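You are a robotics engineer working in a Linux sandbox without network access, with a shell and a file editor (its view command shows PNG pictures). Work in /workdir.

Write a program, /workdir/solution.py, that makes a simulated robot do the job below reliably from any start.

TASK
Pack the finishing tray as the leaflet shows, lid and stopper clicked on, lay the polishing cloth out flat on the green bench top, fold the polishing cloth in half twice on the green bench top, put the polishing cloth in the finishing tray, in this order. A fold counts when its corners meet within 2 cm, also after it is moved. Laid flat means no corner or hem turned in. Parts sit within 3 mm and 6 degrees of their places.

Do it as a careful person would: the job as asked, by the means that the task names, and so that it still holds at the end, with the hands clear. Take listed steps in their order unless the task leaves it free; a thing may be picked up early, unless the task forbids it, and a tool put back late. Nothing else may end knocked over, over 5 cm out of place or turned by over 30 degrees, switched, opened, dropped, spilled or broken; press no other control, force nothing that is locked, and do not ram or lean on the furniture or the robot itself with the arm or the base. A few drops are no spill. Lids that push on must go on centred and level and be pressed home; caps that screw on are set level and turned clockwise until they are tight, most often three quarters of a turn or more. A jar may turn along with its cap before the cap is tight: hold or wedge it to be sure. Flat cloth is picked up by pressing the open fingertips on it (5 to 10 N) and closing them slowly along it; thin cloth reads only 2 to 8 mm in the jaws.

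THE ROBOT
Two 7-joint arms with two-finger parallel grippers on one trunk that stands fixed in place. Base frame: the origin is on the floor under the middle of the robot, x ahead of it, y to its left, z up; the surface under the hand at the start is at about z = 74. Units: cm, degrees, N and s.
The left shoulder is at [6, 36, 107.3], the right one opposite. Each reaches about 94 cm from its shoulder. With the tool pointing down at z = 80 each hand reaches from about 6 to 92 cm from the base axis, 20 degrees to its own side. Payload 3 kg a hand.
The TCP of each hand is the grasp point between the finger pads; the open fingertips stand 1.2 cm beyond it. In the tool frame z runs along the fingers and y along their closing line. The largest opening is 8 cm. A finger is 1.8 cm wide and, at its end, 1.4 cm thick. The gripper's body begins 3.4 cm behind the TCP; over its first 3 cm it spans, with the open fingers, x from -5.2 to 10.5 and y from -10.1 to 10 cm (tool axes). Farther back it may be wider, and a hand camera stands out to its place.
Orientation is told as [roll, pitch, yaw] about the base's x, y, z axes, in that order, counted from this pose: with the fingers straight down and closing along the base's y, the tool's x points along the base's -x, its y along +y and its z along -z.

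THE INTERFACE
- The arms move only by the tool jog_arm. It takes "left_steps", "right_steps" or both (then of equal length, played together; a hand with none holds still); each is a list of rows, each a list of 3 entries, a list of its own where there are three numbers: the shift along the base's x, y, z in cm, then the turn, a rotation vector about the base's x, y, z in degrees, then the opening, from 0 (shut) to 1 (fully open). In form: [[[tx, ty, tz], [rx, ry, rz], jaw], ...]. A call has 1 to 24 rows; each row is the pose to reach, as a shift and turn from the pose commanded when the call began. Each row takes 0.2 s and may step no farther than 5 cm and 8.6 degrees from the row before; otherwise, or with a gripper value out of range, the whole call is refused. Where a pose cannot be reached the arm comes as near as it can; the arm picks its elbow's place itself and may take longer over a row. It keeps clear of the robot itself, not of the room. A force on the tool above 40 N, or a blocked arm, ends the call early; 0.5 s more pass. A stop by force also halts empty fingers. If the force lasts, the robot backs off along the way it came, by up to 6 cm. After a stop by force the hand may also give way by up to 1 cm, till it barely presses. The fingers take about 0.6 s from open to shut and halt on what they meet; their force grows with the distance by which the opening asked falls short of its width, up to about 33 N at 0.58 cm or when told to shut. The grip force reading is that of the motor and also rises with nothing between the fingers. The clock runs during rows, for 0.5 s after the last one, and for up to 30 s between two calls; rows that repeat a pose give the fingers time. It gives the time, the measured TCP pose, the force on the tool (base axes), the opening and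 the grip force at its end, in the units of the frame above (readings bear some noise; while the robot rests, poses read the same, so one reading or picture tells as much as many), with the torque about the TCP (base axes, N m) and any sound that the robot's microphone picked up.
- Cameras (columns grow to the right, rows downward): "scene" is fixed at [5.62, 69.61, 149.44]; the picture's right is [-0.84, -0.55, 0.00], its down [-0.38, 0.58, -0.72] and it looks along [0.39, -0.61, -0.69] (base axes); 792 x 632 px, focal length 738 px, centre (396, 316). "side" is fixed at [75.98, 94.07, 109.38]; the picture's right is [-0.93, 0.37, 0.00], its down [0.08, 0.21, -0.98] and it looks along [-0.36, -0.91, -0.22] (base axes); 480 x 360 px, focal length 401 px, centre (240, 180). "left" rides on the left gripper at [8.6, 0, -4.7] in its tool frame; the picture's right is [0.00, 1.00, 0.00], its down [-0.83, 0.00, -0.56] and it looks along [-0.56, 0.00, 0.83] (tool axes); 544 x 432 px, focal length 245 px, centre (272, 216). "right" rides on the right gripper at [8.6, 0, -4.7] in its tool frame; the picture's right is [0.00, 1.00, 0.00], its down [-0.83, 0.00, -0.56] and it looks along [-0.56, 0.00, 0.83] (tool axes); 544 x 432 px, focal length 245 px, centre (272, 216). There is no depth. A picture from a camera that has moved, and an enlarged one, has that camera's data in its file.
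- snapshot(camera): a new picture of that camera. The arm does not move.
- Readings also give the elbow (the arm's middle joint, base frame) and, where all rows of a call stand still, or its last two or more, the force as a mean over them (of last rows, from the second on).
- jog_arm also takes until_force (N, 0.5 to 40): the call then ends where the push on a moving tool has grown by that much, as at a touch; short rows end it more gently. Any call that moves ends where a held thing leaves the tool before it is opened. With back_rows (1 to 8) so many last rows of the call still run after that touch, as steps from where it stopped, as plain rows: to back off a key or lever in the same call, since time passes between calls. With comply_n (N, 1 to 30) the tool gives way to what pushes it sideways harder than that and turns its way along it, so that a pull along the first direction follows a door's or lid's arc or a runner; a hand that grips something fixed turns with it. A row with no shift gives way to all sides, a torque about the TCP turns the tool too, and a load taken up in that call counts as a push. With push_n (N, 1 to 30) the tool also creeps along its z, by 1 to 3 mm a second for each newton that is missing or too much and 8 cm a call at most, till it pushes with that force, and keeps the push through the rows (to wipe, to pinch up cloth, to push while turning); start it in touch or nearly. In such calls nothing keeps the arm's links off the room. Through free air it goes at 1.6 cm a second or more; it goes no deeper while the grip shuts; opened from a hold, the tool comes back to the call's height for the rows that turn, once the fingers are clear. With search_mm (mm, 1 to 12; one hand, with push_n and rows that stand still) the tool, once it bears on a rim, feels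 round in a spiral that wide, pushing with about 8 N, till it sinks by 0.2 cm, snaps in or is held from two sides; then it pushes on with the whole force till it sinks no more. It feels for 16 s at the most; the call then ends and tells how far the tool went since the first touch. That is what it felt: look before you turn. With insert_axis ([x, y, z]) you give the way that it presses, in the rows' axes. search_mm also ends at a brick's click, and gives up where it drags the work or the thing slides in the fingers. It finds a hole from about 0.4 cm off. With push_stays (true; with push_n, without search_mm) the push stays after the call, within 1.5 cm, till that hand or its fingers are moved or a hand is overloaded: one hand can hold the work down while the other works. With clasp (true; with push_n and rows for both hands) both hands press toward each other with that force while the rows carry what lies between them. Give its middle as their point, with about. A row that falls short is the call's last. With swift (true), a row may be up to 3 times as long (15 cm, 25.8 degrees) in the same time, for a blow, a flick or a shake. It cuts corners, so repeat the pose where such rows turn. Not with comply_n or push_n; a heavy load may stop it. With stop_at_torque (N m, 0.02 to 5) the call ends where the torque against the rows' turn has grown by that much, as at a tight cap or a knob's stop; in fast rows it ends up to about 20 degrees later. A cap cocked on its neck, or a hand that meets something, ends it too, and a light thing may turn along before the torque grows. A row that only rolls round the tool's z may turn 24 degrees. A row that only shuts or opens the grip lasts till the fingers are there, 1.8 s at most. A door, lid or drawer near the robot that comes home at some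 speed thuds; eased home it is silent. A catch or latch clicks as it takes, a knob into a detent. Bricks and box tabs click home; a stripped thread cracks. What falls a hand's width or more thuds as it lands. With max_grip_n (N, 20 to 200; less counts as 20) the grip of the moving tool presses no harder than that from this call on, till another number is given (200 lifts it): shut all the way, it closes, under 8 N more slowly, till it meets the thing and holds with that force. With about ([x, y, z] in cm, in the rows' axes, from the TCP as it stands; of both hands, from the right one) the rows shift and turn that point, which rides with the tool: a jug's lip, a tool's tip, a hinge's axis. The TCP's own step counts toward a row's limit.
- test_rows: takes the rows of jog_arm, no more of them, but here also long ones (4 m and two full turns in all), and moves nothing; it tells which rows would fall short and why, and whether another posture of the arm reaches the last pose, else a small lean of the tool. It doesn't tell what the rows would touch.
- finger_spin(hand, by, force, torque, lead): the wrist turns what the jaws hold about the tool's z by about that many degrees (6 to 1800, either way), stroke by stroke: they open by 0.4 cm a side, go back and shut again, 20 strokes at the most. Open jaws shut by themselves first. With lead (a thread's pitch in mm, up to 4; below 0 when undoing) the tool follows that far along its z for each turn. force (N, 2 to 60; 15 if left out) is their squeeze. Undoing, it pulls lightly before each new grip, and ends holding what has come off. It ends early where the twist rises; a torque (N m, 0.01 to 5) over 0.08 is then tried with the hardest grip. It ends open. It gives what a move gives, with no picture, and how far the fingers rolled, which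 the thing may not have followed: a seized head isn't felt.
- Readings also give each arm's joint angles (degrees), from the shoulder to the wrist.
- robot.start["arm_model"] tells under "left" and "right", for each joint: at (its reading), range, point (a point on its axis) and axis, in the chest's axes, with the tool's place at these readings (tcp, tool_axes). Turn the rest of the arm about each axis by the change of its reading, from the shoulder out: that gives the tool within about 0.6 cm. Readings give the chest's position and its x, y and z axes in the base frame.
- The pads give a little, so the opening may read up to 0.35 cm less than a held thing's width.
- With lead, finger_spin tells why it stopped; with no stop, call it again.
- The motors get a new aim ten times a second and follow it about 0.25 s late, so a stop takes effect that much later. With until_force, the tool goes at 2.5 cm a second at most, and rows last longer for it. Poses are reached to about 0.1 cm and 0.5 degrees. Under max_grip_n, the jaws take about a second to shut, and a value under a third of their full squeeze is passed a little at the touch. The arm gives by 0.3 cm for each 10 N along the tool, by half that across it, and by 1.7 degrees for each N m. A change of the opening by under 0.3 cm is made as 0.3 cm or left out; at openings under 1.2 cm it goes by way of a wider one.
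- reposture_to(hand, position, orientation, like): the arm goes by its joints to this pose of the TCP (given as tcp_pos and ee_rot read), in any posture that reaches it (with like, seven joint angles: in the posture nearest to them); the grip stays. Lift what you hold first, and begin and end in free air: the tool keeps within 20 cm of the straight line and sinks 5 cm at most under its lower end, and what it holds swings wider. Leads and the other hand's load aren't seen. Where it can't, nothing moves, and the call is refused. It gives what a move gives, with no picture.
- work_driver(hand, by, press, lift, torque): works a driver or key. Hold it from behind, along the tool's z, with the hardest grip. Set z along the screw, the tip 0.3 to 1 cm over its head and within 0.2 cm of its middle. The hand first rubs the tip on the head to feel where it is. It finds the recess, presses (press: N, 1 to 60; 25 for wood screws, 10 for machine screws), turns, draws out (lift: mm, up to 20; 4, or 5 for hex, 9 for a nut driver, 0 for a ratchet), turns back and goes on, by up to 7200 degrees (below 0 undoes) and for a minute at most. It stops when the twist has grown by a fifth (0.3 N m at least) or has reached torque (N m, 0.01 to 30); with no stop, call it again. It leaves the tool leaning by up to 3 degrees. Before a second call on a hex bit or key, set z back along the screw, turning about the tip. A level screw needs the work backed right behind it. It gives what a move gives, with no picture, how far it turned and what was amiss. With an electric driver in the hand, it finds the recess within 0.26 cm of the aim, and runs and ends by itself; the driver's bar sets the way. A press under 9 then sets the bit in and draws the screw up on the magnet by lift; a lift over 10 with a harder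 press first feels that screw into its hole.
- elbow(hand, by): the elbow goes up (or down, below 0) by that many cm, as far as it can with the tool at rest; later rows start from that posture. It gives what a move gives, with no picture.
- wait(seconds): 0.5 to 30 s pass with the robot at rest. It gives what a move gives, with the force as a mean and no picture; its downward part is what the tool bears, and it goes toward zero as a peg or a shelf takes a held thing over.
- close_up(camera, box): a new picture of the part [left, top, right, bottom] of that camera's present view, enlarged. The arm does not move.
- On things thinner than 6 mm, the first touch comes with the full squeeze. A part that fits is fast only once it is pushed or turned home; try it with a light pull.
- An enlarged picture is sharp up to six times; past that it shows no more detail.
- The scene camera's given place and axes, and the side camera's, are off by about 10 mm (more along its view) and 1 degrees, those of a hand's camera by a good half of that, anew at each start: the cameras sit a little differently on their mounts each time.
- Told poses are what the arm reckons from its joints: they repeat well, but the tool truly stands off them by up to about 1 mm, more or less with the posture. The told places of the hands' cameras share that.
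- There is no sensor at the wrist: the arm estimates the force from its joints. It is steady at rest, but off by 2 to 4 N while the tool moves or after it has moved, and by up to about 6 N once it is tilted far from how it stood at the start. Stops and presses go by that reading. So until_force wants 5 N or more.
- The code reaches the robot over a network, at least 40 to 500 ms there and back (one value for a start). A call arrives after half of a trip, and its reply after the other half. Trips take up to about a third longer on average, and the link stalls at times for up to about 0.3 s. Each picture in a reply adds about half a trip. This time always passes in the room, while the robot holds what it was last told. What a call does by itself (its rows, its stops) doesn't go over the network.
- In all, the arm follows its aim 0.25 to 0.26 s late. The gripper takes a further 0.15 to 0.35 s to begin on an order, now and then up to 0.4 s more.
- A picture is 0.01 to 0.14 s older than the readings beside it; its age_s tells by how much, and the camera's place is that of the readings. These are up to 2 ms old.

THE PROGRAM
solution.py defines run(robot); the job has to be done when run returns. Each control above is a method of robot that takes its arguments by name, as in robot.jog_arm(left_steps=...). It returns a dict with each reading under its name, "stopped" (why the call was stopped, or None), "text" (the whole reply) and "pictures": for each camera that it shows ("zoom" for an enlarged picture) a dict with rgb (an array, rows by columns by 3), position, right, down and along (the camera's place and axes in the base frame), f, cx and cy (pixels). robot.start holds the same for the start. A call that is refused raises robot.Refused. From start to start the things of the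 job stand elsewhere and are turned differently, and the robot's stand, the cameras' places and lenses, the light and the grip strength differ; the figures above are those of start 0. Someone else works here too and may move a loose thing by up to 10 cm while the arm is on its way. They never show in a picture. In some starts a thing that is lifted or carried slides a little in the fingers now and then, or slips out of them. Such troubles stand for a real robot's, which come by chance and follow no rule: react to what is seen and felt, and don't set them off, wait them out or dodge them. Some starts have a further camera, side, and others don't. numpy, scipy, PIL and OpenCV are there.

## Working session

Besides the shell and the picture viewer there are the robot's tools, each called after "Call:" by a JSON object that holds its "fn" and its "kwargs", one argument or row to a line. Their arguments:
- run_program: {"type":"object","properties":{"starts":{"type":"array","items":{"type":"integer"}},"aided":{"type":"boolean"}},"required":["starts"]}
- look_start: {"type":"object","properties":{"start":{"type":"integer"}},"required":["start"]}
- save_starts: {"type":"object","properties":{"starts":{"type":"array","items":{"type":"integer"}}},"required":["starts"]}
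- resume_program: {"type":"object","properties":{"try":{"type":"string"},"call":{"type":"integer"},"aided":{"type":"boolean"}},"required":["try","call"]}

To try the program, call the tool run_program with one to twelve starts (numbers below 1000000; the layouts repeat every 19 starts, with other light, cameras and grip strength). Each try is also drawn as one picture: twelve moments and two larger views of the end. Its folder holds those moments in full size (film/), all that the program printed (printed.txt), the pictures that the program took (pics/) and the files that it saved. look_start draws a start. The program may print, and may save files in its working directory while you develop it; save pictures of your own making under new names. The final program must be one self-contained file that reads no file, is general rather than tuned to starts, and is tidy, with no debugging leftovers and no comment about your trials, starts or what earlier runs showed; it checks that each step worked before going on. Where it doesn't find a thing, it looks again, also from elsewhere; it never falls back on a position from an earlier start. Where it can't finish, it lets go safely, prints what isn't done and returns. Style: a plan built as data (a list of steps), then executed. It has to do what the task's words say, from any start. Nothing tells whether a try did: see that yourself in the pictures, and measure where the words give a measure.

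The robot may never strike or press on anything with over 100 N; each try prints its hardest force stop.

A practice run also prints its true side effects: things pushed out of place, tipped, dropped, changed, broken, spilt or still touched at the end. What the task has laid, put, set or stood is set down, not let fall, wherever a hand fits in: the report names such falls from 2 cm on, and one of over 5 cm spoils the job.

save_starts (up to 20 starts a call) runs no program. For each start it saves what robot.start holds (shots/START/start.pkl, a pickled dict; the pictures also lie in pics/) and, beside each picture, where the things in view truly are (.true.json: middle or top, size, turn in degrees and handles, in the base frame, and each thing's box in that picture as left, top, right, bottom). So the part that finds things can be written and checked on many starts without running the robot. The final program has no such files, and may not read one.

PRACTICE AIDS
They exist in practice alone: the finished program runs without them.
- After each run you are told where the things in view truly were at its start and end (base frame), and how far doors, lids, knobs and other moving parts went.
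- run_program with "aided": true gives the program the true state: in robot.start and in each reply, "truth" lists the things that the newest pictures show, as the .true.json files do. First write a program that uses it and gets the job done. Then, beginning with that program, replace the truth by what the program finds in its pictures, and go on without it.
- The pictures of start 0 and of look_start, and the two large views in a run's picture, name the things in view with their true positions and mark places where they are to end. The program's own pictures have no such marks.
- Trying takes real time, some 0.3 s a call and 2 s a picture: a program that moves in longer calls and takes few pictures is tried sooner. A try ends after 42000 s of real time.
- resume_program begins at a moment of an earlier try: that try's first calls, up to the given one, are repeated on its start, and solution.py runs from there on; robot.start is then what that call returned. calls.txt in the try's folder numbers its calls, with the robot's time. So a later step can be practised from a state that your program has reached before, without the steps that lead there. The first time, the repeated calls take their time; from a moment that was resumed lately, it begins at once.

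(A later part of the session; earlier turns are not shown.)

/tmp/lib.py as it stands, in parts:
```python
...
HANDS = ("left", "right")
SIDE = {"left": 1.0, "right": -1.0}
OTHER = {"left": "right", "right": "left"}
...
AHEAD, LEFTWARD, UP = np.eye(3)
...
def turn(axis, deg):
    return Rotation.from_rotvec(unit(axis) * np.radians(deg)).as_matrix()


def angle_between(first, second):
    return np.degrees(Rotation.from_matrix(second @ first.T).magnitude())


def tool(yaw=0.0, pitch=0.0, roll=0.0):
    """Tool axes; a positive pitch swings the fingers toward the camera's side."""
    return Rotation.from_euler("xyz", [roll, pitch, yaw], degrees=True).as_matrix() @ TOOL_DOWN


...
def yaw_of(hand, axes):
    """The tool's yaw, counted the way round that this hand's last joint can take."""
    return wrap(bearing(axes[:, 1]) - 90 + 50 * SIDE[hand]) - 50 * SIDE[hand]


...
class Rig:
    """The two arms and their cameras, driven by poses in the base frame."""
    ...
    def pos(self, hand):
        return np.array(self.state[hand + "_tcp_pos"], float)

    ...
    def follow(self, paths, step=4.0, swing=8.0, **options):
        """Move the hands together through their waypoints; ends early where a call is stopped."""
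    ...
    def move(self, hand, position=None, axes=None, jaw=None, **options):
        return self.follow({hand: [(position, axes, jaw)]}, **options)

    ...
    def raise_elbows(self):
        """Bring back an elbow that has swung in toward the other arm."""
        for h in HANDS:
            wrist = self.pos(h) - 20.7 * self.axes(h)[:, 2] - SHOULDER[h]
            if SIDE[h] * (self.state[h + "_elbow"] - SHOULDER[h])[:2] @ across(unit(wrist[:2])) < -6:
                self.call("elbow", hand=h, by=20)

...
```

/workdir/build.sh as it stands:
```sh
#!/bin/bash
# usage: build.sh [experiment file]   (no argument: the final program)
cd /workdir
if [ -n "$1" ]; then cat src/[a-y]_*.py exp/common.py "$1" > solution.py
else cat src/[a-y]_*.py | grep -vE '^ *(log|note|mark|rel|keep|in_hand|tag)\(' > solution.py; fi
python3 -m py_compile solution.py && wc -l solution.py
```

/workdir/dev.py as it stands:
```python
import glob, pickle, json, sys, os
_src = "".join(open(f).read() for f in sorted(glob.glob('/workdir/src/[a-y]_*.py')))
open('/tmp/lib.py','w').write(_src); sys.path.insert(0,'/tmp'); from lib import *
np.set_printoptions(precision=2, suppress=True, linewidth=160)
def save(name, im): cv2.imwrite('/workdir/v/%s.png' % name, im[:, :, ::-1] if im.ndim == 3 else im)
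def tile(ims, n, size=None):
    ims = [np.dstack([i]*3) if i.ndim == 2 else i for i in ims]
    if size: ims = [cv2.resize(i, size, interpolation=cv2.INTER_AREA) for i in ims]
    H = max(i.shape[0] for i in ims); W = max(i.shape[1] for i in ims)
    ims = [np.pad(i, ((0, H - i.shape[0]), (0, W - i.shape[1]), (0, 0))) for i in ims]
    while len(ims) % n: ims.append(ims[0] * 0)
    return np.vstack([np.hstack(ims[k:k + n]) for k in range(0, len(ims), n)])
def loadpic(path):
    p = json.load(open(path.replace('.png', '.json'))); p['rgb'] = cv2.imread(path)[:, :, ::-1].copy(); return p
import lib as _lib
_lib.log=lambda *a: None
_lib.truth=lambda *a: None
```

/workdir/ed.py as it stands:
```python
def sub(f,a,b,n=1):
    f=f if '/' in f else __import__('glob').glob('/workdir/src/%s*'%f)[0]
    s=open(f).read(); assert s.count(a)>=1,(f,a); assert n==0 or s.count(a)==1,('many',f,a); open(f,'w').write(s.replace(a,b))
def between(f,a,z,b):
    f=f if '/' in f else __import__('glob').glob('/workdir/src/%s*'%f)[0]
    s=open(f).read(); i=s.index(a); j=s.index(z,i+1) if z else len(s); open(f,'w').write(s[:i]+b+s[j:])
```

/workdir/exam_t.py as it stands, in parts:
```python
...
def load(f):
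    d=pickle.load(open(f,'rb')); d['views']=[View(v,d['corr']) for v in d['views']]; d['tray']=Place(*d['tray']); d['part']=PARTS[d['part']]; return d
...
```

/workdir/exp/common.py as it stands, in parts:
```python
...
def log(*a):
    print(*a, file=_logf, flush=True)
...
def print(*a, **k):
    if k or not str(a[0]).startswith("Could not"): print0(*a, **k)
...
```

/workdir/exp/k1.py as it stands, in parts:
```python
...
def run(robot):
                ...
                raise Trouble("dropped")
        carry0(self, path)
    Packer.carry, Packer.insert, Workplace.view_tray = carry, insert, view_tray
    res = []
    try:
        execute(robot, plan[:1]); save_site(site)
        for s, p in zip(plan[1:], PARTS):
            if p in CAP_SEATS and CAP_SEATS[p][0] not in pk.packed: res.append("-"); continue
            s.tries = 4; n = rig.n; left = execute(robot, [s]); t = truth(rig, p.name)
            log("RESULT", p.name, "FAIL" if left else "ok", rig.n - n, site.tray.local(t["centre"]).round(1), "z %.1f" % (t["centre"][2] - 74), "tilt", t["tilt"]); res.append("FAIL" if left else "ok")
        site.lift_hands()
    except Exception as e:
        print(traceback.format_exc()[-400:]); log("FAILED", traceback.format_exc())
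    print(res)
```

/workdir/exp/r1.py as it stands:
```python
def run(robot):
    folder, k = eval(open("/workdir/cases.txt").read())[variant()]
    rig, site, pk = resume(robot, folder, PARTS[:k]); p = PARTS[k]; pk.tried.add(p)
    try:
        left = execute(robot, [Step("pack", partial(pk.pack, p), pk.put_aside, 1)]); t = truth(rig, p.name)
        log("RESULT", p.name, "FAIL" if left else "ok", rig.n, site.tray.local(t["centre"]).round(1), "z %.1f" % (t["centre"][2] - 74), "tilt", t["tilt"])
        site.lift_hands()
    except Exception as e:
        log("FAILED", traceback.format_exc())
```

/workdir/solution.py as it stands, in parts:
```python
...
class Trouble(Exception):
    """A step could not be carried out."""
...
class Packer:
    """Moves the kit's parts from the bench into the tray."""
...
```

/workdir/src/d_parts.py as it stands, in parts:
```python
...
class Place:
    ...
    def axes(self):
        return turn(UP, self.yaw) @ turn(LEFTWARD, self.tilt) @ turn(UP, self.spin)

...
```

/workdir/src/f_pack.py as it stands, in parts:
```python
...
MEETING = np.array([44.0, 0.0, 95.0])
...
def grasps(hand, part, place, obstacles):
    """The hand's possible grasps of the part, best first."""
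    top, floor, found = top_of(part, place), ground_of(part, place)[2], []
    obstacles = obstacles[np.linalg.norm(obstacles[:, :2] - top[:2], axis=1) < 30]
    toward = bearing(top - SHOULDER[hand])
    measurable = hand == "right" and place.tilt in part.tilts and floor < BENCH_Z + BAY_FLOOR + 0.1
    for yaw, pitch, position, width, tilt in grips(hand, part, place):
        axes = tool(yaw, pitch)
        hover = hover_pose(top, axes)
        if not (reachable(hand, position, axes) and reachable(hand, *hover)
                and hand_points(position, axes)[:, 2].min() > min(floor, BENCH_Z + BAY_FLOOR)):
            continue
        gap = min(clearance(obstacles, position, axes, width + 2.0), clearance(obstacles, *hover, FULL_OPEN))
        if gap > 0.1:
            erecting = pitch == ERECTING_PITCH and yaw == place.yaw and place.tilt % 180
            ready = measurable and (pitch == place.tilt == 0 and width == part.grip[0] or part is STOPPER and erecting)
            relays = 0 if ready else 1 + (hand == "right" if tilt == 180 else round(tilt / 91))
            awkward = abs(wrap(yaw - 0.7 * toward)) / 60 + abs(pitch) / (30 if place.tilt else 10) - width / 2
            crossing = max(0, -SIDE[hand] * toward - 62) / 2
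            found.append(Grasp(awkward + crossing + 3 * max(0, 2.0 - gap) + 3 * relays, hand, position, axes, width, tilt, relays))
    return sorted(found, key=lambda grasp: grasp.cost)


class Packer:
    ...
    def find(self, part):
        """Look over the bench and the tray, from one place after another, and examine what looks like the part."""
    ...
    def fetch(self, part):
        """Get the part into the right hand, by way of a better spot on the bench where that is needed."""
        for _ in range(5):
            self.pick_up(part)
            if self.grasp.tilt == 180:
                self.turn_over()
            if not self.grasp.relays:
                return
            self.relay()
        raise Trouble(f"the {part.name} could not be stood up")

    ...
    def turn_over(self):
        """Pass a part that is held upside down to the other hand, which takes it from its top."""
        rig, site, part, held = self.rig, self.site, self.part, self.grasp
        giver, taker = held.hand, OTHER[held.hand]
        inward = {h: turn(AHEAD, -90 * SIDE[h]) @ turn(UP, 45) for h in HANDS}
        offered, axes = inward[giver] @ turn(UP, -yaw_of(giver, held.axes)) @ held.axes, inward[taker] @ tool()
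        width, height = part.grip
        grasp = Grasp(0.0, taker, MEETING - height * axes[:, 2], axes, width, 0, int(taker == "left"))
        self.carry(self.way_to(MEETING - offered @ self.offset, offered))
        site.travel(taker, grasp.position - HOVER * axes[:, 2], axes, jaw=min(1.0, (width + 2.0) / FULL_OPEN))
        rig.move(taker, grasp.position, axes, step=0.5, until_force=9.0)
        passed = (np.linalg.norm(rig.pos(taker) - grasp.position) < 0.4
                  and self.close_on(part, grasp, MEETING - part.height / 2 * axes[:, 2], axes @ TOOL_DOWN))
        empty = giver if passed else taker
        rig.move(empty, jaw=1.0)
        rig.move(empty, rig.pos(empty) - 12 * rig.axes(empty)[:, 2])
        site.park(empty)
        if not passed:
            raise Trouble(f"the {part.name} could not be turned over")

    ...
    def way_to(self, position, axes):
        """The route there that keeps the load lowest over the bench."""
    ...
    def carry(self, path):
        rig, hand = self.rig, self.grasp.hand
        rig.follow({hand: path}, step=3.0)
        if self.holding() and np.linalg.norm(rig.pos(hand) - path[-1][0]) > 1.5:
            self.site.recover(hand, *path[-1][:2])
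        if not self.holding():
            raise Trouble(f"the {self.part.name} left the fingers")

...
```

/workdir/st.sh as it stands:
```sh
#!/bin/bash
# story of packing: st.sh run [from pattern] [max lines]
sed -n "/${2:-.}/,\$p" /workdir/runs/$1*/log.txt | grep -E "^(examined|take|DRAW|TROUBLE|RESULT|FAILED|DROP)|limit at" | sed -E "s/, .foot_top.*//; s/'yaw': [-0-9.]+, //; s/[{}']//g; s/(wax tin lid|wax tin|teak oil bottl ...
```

Call:
{"fn": "resume_program", "kwargs": {
  "try": "182_start27",
  "call": 120,
  "aided": true
}}

```text
start 27: the program ran to its end; ended at 360 s after 45 calls; force stops 0; side effects: none; picture: runs/185_start27/film.png
truly, at the start (base frame, cm): wax tin middle [36.8, -3.3, 76.0], turned -159.0 degrees; teak oil bottle middle [38.7, 8.9, 78.1], turned -121.0 degrees; cork rubbing block middle [46.9, 9.8, 75.8], turned 96.0 degrees; wax tin lid middle [31.6, 19.7, 74.6], turned -105.0 degrees; bottle stopper middle [47.7, 16.9, 75.2], turned -2.0 degrees; polishing cloth middle [68.0, 18.8, 75.9], its own corners [[63.3, 26.2, 74.1], [57.4, 18.8, 75.1], [77.2, 16.1, 74.1], [75.6, 26.0, 74.1]], 25% lying open; green bench top top [58.5, -15.0, 74.0], turned -90.0 degrees; finishing tray top [43.5, -48.0, 74.6], turned -90.0 degrees; leaflet middle [74.7, -19.3, 87.3], turned -93.0 degrees; finishing tray middle [47.0, -48.0, 75.4], turned -90.0 degrees
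truly, at the end (base frame, cm): wax tin middle [58.2, -40.5, 77.2], turned 135.0 degrees; teak oil bottle middle [38.7, 8.9, 78.1], turned -121.0 degrees; cork rubbing block middle [46.9, 9.8, 75.8], turned 96.0 degrees; wax tin lid middle [51.6, -21.3, 74.7], turned -129.0 degrees; bottle stopper middle [47.7, 16.9, 75.2], turned -2.0 degrees; polishing cloth middle [68.0, 18.8, 75.9], its own corners [[63.3, 26.2, 74.1], [57.4, 18.8, 75.1], [77.2, 16.1, 74.1], [75.6, 26.0, 74.1]], 25% lying open; green bench top top [58.5, -15.0, 74.0], turned -90.0 degrees; finishing tray top [43.5, -48.0, 74.6], turned -90.0 degrees; leaflet middle [74.7, -19.3, 87.3], turned -93.0 degrees; finishing tray middle [47.0, -48.0, 75.4], turned -90.0 degrees
```

Call:
{"fn": "resume_program", "kwargs": {
  "try": "182_start27",
  "call": 318,
  "aided": true
}}

```text
start 27: the program ran to its end; ended at 772 s after 36 calls; force stops 0; side effects: none; picture: runs/186_start27/film.png
truly, at the start (base frame, cm): wax tin middle [36.8, -3.3, 76.0], turned -159.0 degrees; teak oil bottle middle [38.7, 8.9, 78.1], turned -121.0 degrees; cork rubbing block middle [46.9, 9.8, 75.8], turned 96.0 degrees; wax tin lid middle [31.6, 19.7, 74.6], turned -105.0 degrees; bottle stopper middle [47.7, 16.9, 75.2], turned -2.0 degrees; polishing cloth middle [68.0, 18.8, 75.9], its own corners [[63.3, 26.2, 74.1], [57.4, 18.8, 75.1], [77.2, 16.1, 74.1], [75.6, 26.0, 74.1]], 25% lying open; green bench top top [58.5, -15.0, 74.0], turned -90.0 degrees; finishing tray top [43.5, -48.0, 74.6], turned -90.0 degrees; leaflet middle [74.7, -19.3, 87.3], turned -93.0 degrees; finishing tray middle [47.0, -48.0, 75.4], turned -90.0 degrees
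truly, at the end (base frame, cm): wax tin middle [58.1, -40.6, 77.2], turned 148.0 degrees; teak oil bottle middle [58.1, -48.3, 79.3], turned -142.0 degrees; cork rubbing block middle [46.9, 9.8, 75.8], turned 96.0 degrees; wax tin lid middle [47.0, -6.6, 74.7], turned 62.0 degrees; bottle stopper middle [47.0, -6.5, 75.6], turned 114.0 degrees; polishing cloth middle [68.0, 18.8, 75.9], its own corners [[63.3, 26.2, 74.1], [57.4, 18.8, 75.1], [77.2, 16.1, 74.1], [75.6, 26.0, 74.1]], 25% lying open; green bench top top [58.5, -15.0, 74.0], turned -90.0 degrees; finishing tray top [43.5, -48.0, 74.6], turned -90.0 degrees; water bottle middle [46.0, 82.5, 105.4], turned 0.0 degrees; box of wood screws middle [29.0, 82.5, 97.4], turned 0.0 degrees; leaflet middle [74.7, -19.3, 87.3], turned -93.0 degrees
```

```bash
cd /workdir; for r in 185 186; do ./st.sh $r; grep -A22 -m1 "^take" runs/$r*/log.txt | tail -16 | sed -E 's/ t=[0-9]+ \([0-9]+s\)//' | cut -c1-130; done
```

```text
examined y180 t180 s0 0.95) 0.95 0.94 [60.0, -30.1, 74.7], tilt: 180
take left -221 [ 0.49 -0.42 -0.77] 5.8 180 1 6.7
TROUBLE pack the left hand cannot reach [44. 0. 95.]
TROUBLE let go the left hand cannot reach [48. -6. 77.]
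RESULT FAIL 42 [ 4.6 26.7] z 0.7 tilt 180
#31  l [51.52, -23.16, 81.49] [-24, 61, -163] w5.63 F[2.4, -1.6, -0.5] e-1  
#32  l [51.41, -22.98, 81.51] [-24, 60, -163] w5.63 F[-1.0, -2.5, -0.4] e-2  
#33  l [51.4, -22.9, 100.04] [-24, 60, -163] w5.63 F[0.6, -3.1, -1.0] e-7  
TROUBLE pack the left hand cannot reach [44.  0. 95.]
#34  l [51.35, -22.88, 80.65] [-24, 60, -163] w5.63 F[1.0, -1.5, -1.6] e-1  
#35  l [51.04, -22.66, 80.57] [-24, 60, -162] w5.63 F[0.9, 0.0, -1.9] e-1  
#36  l [51.06, -22.67, 100.06] [-24, 60, -162] w5.63 F[2.1, -1.4, -2.7] e-7  
#37  l [51.04, -22.67, 93.85] [-24, 60, -162] w5.63 F[1.8, -1.0, -1.2] e-7  
#38  l [51.02, -22.66, 87.58] [-24, 60, -162] w5.63 F[0.7, -1.7, 0.5] e-6  
#39  l [50.96, -22.69, 81.32] [-24, 60, -162] w5.63 F[0.3, -2.5, 0.0] e-3  
#40  l [50.92, -22.46, 79.34] [-24, 60, -162] w5.63 F[0.6, 0.1, -3.2] e-2  
TEXT time_s: 354.3 left_tcp_pos: [50.92, -22.46, 79.34] left_ee_rot: [-23.5, 60.2, -161.5] left_wrist_force: [0.6, 0.1, -3.2] left
#41  l [50.91, -22.48, 79.33] [-24, 60, -162] w7.13 F[0.5, -0.2, -2.9] e-2  
#42  l [50.97, -22.43, 88.29] [-24, 60, -162] w7.13 F[2.4, -1.9, 0.5] e-7  
TROUBLE let go the left hand cannot reach [48. -6. 77.]
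RESULT wax tin lid FAIL 42 [ 4.6 26.7] z 0.7 tilt 180
examined y0 t180 s0 0.75) 0.75 0.75 [51.6, -32.4, 75.2], tilt: 180
take right -76 [ 0.04 -0.17 -0.98] 2.4 180 2 6.4
TROUBLE pack the right hand cannot reach [44. 1. 95.]
RESULT FAIL 34 [ 0.1 41.6] z 1.6 tilt 180
#23  r [51.6, -32.28, 79.07] [0, -10, -75] w4.35 F[-1.3, -2.0, 2.2] e-15  
again 0.42 [0.   0.01 0.  ] 0.71
#25  r [51.68, -32.29, 75.62] [0, -10, -75] w4.35 F[-1.9, 0.5, 2.6] e-16  
#26  r [51.66, -32.28, 75.63] [0, -10, -75] w2.23 F[-1.3, 0.4, 1.3] e-15  
inhand taken bottle stopper [-0.01  0.01 -0.05] tilt 180 w 2.23
#28  r [47.82, -15.78, 83.05] [33, -46, -28] w2.23 F[0.9, 4.0, 0.2] e-32  
#29  r [47.66, -15.22, 83.25] [36, -47, -27] w2.23 F[-1.1, 3.5, 2.3] e-32  
#30  r [47.66, -15.25, 100.01] [35, -47, -27] w2.23 F[-0.9, 3.3, 0.5] e-32  
TROUBLE pack the right hand cannot reach [44.  1. 95.]
#31  r [47.22, -5.94, 77.03] [0, -10, -20] w2.23 F[-0.9, -0.5, -1.0] e-27  
#32  r [47.23, -5.9, 76.63] [0, -10, -20] w2.23 F[-1.7, 0.4, 1.8] e-27 stopped in row 4 (right hand): TOUCH was asked; the command
#33  r [47.15, -5.92, 76.62] [0, -10, -20] w3.74 F[-3.2, 0.5, 3.8] e-27  
#34  r [47.15, -5.89, 85.61] [0, -10, -20] w3.74 F[0.9, -0.4, 2.1] e-27  
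DONE let go
RESULT bottle stopper FAIL 34 [ 0.1 41.6] z 1.6 tilt 180
#35  l [37.95, 57.97, 115.92] [0, 0, 0] w8.00 F[1.8, -1.3, 0.2] e10 r [47.17, -6.0, 102.01] [0, -10, -20] w3.74 F[-1.4, -2.0, 1.0]
```

```bash
cd /workdir && cat > ik.py <<'E'
from dev import *
M=pickle.load(open('shots/0/start.pkl','rb'))['arm_model']
def joints(h): return M[h]['joints'] if isinstance(M[h],dict) and 'joints' in M[h] else M[h]
if __name__=='__main__':
    print(str(M['left'])[:1400]); print([j['range'] for j in joints('right')])
E
python3 ik.py; grep -E "^(28|29) " runs/186*/calls.txt | cut -c1-100; grep -n "short" runs/186*/calls.txt | head -2 | cut -c1-300
```

```text
{'at': [4.95, -24.94, 6.75, 142.18, 3.19, 62.67, 9.63], 'range': [[-164.0, 164.0], [-99.0, 99.0], [-164.0, 164.0], [6.0, 174.0], [-164.0, 164.0], [-33.0, 179.0], [-209.0, 119.0]], 'point': [[6.0, 36.0, 0.0], [6.0, 36.0, 0.0], [-7.28, 37.15, 28.65], [0.04, 35.54, 32.11], [37.32, 28.77, 21.78], [37.32, 28.77, 21.78], [46.0, 27.3, 11.08]], 'axis': [[0.0, 0.0, -1.0], [0.0864, 0.9963, 0.0], [0.4202, -0.0364, -0.9067], [0.1919, 0.9802, 0.0495], [-0.8757, 0.1482, 0.4595], [0.1669, 0.986, 0.0002], [0.0004, -0.0002, 1.0]], 'slides': [False, False, False, False, False, False, False], 'tcp': [45.99, 27.3, 1.08], 'tool_axes': [[-1.0, -0.0004, 0.0004], [-0.0004, 1.0, 0.0002], [-0.0004, 0.0002, -1.0]]}
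28 53.2 s snapshot
29 53.9 s snapshotTraceback (most recent call last):
  File "/workdir/ik.py", line 5, in <module>
    print(str(M['left'])[:1400]); print([j['range'] for j in joints('right')])
                                         ~^^^^^^^^^
TypeError: string indices must be integers, not 'str'
```

```bash
cd /workdir && cat > ik.py <<'E'
from dev import *
M=pickle.load(open('shots/0/start.pkl','rb'))['arm_model']
def fk(h,q):
    m=M[h]; R=np.eye(3); t=np.zeros(3); pts=[]
    for a,p,q0,qq in zip(m['axis'],m['point'],m['at'],q):
        r=turn(a,qq-q0); p=np.array(p); pts.append(R@p+t); t=t+R@(p-r@p); R=R@r
    off=np.array([0,0,107.3]); return R@m['tcp']+t+off, R@np.array(m['tool_axes']).T, pts[3]+off
def err(h,q,p,A):
    P,B,_=fk(h,q); return np.r_[P-p,Rotation.from_matrix(B@A.T).as_rotvec(degrees=True)*.3]
def ik(h,p,A,q0=None,w=0.002):
    q0=np.array(M[h]['at'] if q0 is None else q0,float)
    r=optimize.least_squares(lambda q:np.r_[err(h,q,p,A),w*(q-q0)],q0); return r.x
if __name__=='__main__':
    print(M['right']['range'])
    for h in HANDS:
      for psi in (-90,-45,0,45,90):
        q=None
        for s in np.linspace(0,1,10):
            A=turn(AHEAD,-90*SIDE[h]*s)@tool(psi); q=ik(h,np.array([44,SIDE[h]*(20-20*s),95.]),A,q)
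        print(h,psi,q.round(0),fk(h,q)[2].round(0))
E
python3 ik.py
```

```text
[[-164.0, 164.0], [-99.0, 99.0], [-164.0, 164.0], [6.0, 174.0], [-164.0, 164.0], [-33.0, 179.0], [-209.0, 119.0]]
left -90 [  30.   15.   -6.  143.  113.   83. -159.] [ 20.  29. 136.]
left -45 [  24.   15.   -1.  143.  112.   81. -115.] [ 21.  29. 136.]
left 0 [ 19.  15.   5. 143. 112.  80. -70.] [ 21.  30. 136.]
left 45 [ 13.  15.  11. 143. 111.  79. -25.] [ 21.  31. 136.]
left 90 [  6.  16.  17. 143. 110.  77.  19.] [ 22.  32. 136.]
right -90 [ 17.  15.   7. 143. 111.  80.  20.] [ 21. -30. 136.]
right -45 [ 23.  15.   1. 143. 112.  81. -25.] [ 21. -30. 136.]
right 0 [ 28.  15.  -4. 143. 113.  82. -69.] [ 20. -29. 136.]
right 45 [  33.   15.  -10.  143.  113.   83. -114.] [ 20. -28. 136.]
right 90 [  39.   15.  -15.  143.  114.   85. -158.] [ 20. -28. 136.]
```

```bash
cd /workdir && cat > exp/p1.py <<'E'
def run(robot):
    rig = Rig(robot)
    def say(tag, h, r):
        t = r["text"]; i = t.find("short")
        log("P", tag, h, rig.pos(h), np.round(rig.state[h + "_joint angles"]), np.round(rig.state[h + "_elbow"]), r["stopped"], t[max(0, i - 80):i + 250].replace("\n", " ") if i > 0 else "")
    for h in HANDS:
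        rig.move(OTHER[h], np.array([38.0, -58.0 * SIDE[h], 116.0]), tool())
        for psi in (45, -45):
            rig.move(h, np.array([44, 20 * SIDE[h], 100.]), tool(psi))
            A = turn(AHEAD, -90 * SIDE[h]) @ tool(psi)
            path = {h: [(np.array([44, 0, 98.]), A, None)]}
            origin, rows = rig.rows(path, 4, 8)
            steps = [[(p - origin[h][0]).tolist(), Rotation.from_matrix(a @ origin[h][1].T).as_rotvec(degrees=True).tolist(), 1.0] for p, a, j in rows[h]]
            log("P", robot.test_rows(**{h + "_steps": steps})["text"][:500])
            say(psi, h, rig.follow(path)); log("P off", angle_between(rig.axes(h), A))
            say("back", h, rig.move(h, np.array([44, 20 * SIDE[h], 100.]), tool(psi)))
E
./build.sh exp/p1.py
```

```text
2620 solution.py
```

Call:
{"fn": "run_program", "kwargs": {
  "starts": [0],
  "aided": true
}}

```text
start 0: the program ran to its end; ended at 44 s after 18 calls; force stops 0; side effects: none; picture: runs/187_start0/film.png
truly, at the start (base frame, cm): wax tin middle [37.1, 35.8, 76.0], turned -122.0 degrees; teak oil bottle middle [62.5, 32.5, 78.1], turned 125.0 degrees; cork rubbing block middle [49.5, 9.6, 75.8], turned -16.0 degrees; wax tin lid middle [39.0, 20.8, 74.6], turned 173.0 degrees; bottle stopper middle [46.8, 15.8, 75.2], turned 102.0 degrees; polishing cloth middle [69.9, 19.3, 75.8], its own corners [[64.9, 27.5, 74.2], [57.7, 20.6, 74.1], [79.7, 15.6, 74.1], [72.0, 25.3, 74.1]], 27% lying open; green bench top top [58.5, -10.0, 74.0], turned -90.0 degrees; finishing tray top [43.5, -43.0, 74.6], turned -90.0 degrees; leaflet middle [74.0, -16.7, 87.3], turned -91.0 degrees; finishing tray middle [47.0, -43.0, 75.4], turned -90.0 degrees
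truly, at the end (base frame, cm): wax tin middle [37.1, 35.8, 76.0], turned -122.0 degrees; teak oil bottle middle [62.5, 32.5, 78.1], turned 125.0 degrees; cork rubbing block middle [49.5, 9.6, 75.8], turned -16.0 degrees; wax tin lid middle [39.0, 20.8, 74.6], turned 173.0 degrees; bottle stopper middle [46.8, 15.8, 75.2], turned 102.0 degrees; polishing cloth middle [69.9, 19.3, 75.8], its own corners [[64.9, 27.5, 74.2], [57.7, 20.6, 74.1], [79.7, 15.6, 74.1], [72.0, 25.3, 74.1]], 27% lying open; green bench top top [58.5, -10.0, 74.0], turned -90.0 degrees; finishing tray top [43.5, -43.0, 74.6], turned -90.0 degrees; leaflet middle [74.0, -16.7, 87.3], turned -91.0 degrees; finishing tray middle [47.0, -43.0, 75.4], turned -90.0 degrees
```

```bash
cd /workdir && grep -v "^#" runs/187*/log.txt | cut -c1-420
```

```text
P every row is in reach
P 45 left [44.08  0.04 98.05] [ 20.  10.   4. 144. 112.  79. -21.] [ 18.  31. 137.] None 
P off 0.23499186597360372
P back left [43.97 19.92 99.98] [  4. -19.  19. 149.   9.  49.  61.] [  3.  34. 140.] None 
P every row is in reach
P -45 left [44.06  0.09 98.05] [  36.   10.  -12.  145.  113.   81. -110.] [ 18.  30. 137.] None 
P off 0.3695517855281918
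P back left [44.01 20.   99.95] [ 17. -18.   6. 149.   3.  49. -24.] [  4.  36. 140.] None 
P every row is in reach
P 45 right [43.91  0.   97.96] [  47.   11.  -23.  145.  114.   83. -110.] [ 18. -28. 137.] None 
P off 0.2828426406755735
P back right [ 44.09 -19.95  99.99] [ 28. -18.  -5. 149.  -2.  49. -21.] [  5. -38. 140.] None 
P every row is in reach
P -45 right [44.01  0.05 98.05] [ 34.  10. -10. 144. 113.  81. -21.] [ 18. -30. 137.] None 
P off 0.49080163685785105
P back right [ 43.96 -20.04  99.98] [ 18. -18.   5. 149.   2.  48.  66.] [  4. -36. 140.] None 
```

```bash
cd /workdir && cat > /tmp/e.py <<'E'
from ed import *
sub('f_','1 + (hand == "right" if tilt == 180 else round(tilt / 91))','1 + (hand == "right" if (tilt, pitch) == (180, 0) else round(tilt / 91))')
sub('f_','if self.grasp.tilt == 180:','if self.grasp.tilt == 180 and self.grasp.relays < 3:')
sub('f_','''        rig, site, part, held = self.rig, self.site, self.part, self.grasp
        giver, taker = held.hand, OTHER[held.hand]
        inward = {h: turn(AHEAD, -90 * SIDE[h]) @ turn(UP, 45) for h in HANDS}
        offered, axes = inward[giver] @ turn(UP, -yaw_of(giver, held.axes)) @ held.axes, inward[taker] @ tool()
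''','''        rig, site, part = self.rig, self.site, self.part
        giver, taker = self.grasp.hand, OTHER[self.grasp.hand]
        offered, axes = (turn(AHEAD, -90 * SIDE[h]) @ tool(45) for h in (giver, taker))
''')
sub('f_','''        self.carry(self.way_to(MEETING - offered @ self.offset, offered))
''','''        self.carry(self.way_to(MEETING + [0, 14 * SIDE[giver], -7], tool(45)))
        rig.raise_elbows()
        self.carry([(MEETING - offered @ self.offset, offered, None)])
''')
E
PYTHONPATH=. python3 /tmp/e.py; echo 0 > variant.txt;  ./build.sh exp/r1.py
```

```text
2614 solution.py
```

Call:
{"fn": "resume_program", "kwargs": {
  "try": "182_start27",
  "call": 120,
  "aided": true
}}

```text
start 27: the program ran to its end; ended at 446 s after 84 calls; force stops 0; side effects: none; picture: runs/188_start27/film.png
truly, at the start (base frame, cm): wax tin middle [36.8, -3.3, 76.0], turned -159.0 degrees; teak oil bottle middle [38.7, 8.9, 78.1], turned -121.0 degrees; cork rubbing block middle [46.9, 9.8, 75.8], turned 96.0 degrees; wax tin lid middle [31.6, 19.7, 74.6], turned -105.0 degrees; bottle stopper middle [47.7, 16.9, 75.2], turned -2.0 degrees; polishing cloth middle [68.0, 18.8, 75.9], its own corners [[63.3, 26.2, 74.1], [57.4, 18.8, 75.1], [77.2, 16.1, 74.1], [75.6, 26.0, 74.1]], 25% lying open; green bench top top [58.5, -15.0, 74.0], turned -90.0 degrees; finishing tray top [43.5, -48.0, 74.6], turned -90.0 degrees; leaflet middle [74.7, -19.3, 87.3], turned -93.0 degrees; finishing tray middle [47.0, -48.0, 75.4], turned -90.0 degrees
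truly, at the end (base frame, cm): wax tin middle [58.3, -40.5, 77.2], turned 136.0 degrees; teak oil bottle middle [38.7, 8.9, 78.1], turned -121.0 degrees; cork rubbing block middle [46.9, 9.8, 75.8], turned 96.0 degrees; wax tin lid middle [58.3, -40.5, 79.0], turned 66.0 degrees; bottle stopper middle [47.7, 16.9, 75.2], turned -2.0 degrees; polishing cloth middle [68.0, 18.8, 75.9], its own corners [[63.3, 26.2, 74.1], [57.4, 18.8, 75.1], [77.2, 16.1, 74.1], [75.6, 26.0, 74.1]], 25% lying open; green bench top top [58.5, -15.0, 74.0], turned -90.0 degrees; finishing tray top [43.5, -48.0, 74.6], turned -90.0 degrees; water bottle middle [46.0, 82.5, 105.4], turned 0.0 degrees; finishing tray middle [47.0, -48.0, 75.4], turned -90.0 degrees; leaflet middle [74.7, -19.3, 87.3], turned -93.0 degrees; box of wood screws middle [29.0, 82.5, 97.4], turned 0.0 degrees
```

Call:
{"fn": "resume_program", "kwargs": {
  "try": "182_start27",
  "call": 318,
  "aided": true
}}

```text
start 27: the program ran to its end; ended at 877 s after 80 calls; force stops 0; side effects: none; picture: runs/189_start27/film.png
truly, at the start (base frame, cm): wax tin middle [36.8, -3.3, 76.0], turned -159.0 degrees; teak oil bottle middle [38.7, 8.9, 78.1], turned -121.0 degrees; cork rubbing block middle [46.9, 9.8, 75.8], turned 96.0 degrees; wax tin lid middle [31.6, 19.7, 74.6], turned -105.0 degrees; bottle stopper middle [47.7, 16.9, 75.2], turned -2.0 degrees; polishing cloth middle [68.0, 18.8, 75.9], its own corners [[63.3, 26.2, 74.1], [57.4, 18.8, 75.1], [77.2, 16.1, 74.1], [75.6, 26.0, 74.1]], 25% lying open; green bench top top [58.5, -15.0, 74.0], turned -90.0 degrees; finishing tray top [43.5, -48.0, 74.6], turned -90.0 degrees; leaflet middle [74.7, -19.3, 87.3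], turned -93.0 degrees; finishing tray middle [47.0, -48.0, 75.4], turned -90.0 degrees
truly, at the end (base frame, cm): wax tin middle [58.1, -40.6, 77.2], turned 148.0 degrees; teak oil bottle middle [58.1, -48.3, 79.3], turned -141.0 degrees; cork rubbing block middle [46.9, 9.8, 75.8], turned 96.0 degrees; wax tin lid middle [48.2, -6.2, 74.7], turned 59.0 degrees; bottle stopper middle [58.1, -48.3, 83.4], turned 86.0 degrees; polishing cloth middle [68.0, 18.8, 75.9], its own corners [[63.3, 26.2, 74.1], [57.4, 18.8, 75.1], [77.2, 16.1, 74.1], [75.6, 26.0, 74.1]], 25% lying open; green bench top top [58.5, -15.0, 74.0], turned -90.0 degrees; finishing tray top [43.5, -48.0, 74.6], turned -90.0 degrees; water bottle middle [46.0, 82.5, 105.4], turned 0.0 degrees; finishing tray middle [47.0, -48.0, 75.4], turned -90.0 degrees; box of wood screws middle [29.0, 82.5, 97.4], turned 0.0 degrees; leaflet middle [74.7, -19.3, 87.3], turned -93.0 degrees; double groove rail middle [56.0, -80.5, 75.1], turned 0.0 degrees; double groove rail middle [49.0, -80.5, 75.1], turned 0.0 degrees
```

```bash
cd /workdir; for r in 188 189; do ./st.sh $r; grep -A18 -m1 "^take" runs/$r*/log.txt | tail -11 | sed -E 's/ t=[0-9]+ \([0-9]+s\)//' | cut -c1-100; done
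```

```text
examined y0 t180 s0 0.95) 0.95 0.94 [60.0, -30.1, 74.7], tilt: 180
take right -34 [ 0.35 -0.24 -0.91] 5.8 180 3 11.4
examined y0 t180 s0 0.95) 0.95 0.94 [47.3, -6.0, 74.7], tilt: 180
take left -35 [ 0. 0. -1.] 5.8 180 1 0.2
RESULT ok 83 [11.2 7.5] z 5.0 tilt 0
#30  r [47.08, -5.88, 75.7] [0, -25, -20] w7.16 F[-2.7, 0.2, 0.9] e-8  
#31  r [47.08, -5.91, 84.62] [0, -25, -20] w7.16 F[-2.6, -0.2, -1.1] e-5  
#32  l [37.98, 58.0, 115.93] [0, 0, 0] w8.00 F[0.1, 1.7, -2.3] e11 r [47.08, -5.9, 102.07] [0, -25, 
#33  l [51.97, 27.12, 112.09] [0, -5, 0] w8.00 F[0.4, 1.4, 0.2] e1 r [51.97, -27.04, 112.0] [0, -5, 
#36  l [45.96, 26.91, 111.88] [0, 28, 0] w8.00 F[0.9, -0.1, 0.5] e0 r [46.03, -26.94, 112.0] [0, 28,
#39  l [38.0, 58.0, 115.99] [0, 0, 0] w8.00 F[2.0, 1.1, -0.6] e11  
#40  r [50.02, -3.76, 89.17] [0, 30, 37] w7.86 F[-2.7, -2.9, 1.4] e17  
#42  r [45.61, -5.11, 89.49] [0, 10, -24] w7.86 F[0.2, -0.7, 2.3] e18  
#44  r [47.4, -7.45, 89.56] [0, 10, 97] w7.86 F[-1.1, -1.4, 3.4] e23  
facing -1.0 0.55
facing -0.91 0.64
examined y0 t180 s0 0.75) 0.75 0.74 [51.6, -32.4, 75.2], tilt: 180
take right -75 [ 0. 0. -1.] 2.4 180 2 8.3
examined y0 t0 s0 0.83) 0.83 0.83 [47.3, -6.0, 75.6], tilt: 0
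take right 26 [ 0. 0. -1.] 2.4 0 0 -1.2
RESULT ok 79 [11. -0.3] z 9.4 tilt 0
#30  r [44.04, 0.99, 95.02] [90, -45, 0] w2.23 F[2.9, 5.0, 0.4] e-7  
#31  l [43.99, 11.24, 95.02] [-90, 45, 0] w4.38 F[2.2, 0.1, -0.8] e-2  
#32  l [44.06, 2.33, 94.99] [-90, 45, 0] w4.38 F[1.7, 1.5, 0.6] e-1  
#33  l [44.04, 2.31, 94.99] [-90, 45, 0] w2.23 F[0.7, 1.0, 0.2] e-1  
inhand taken bottle stopper [0.   0.02 0.1 ] tilt 90 w 2.23
#35  r [44.02, 0.96, 95.01] [90, -45, 0] w8.00 F[3.1, 2.6, 2.8] e-7  
#36  r [43.99, -11.0, 95.02] [90, -45, 0] w8.00 F[3.8, 5.8, 2.8] e-8  
#37  r [38.01, -57.98, 115.95] [0, 0, 0] w8.00 F[-0.6, 0.6, 3.9] e3  
#38  l [47.24, -6.02, 77.69] [0, 0, -20] w2.23 F[0.6, 0.5, -0.5] e-6  
#39  l [47.39, -5.99, 76.8] [0, 0, -20] w2.23 F[0.6, 0.2, -1.9] e-7 stopped in row 5 (left hand): TO
#40  l [47.27, -6.0, 76.82] [0, 0, -20] w3.74 F[1.2, 1.2, -0.9] e-6  
```

```bash
cd /workdir && sed -i 's/s.tries = 4/s.tries = 4; pk.examined = 0/; s/print(traceback.format_exc()\[-400:\]); //' exp/k1.py && cat >> exp/k1.py <<'E'
_ex2 = Packer.examine
def _ex3(self, part, ground):
    self.examined += 1
    if self.examined > 9: raise Trouble("dev limit")
    return _ex2(self, part, ground)
Packer.examine = _ex3
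E
./build.sh exp/k1.py; python3 -m pyflakes solution.py 2>/dev/null | head
```

```text
2656 solution.py
```

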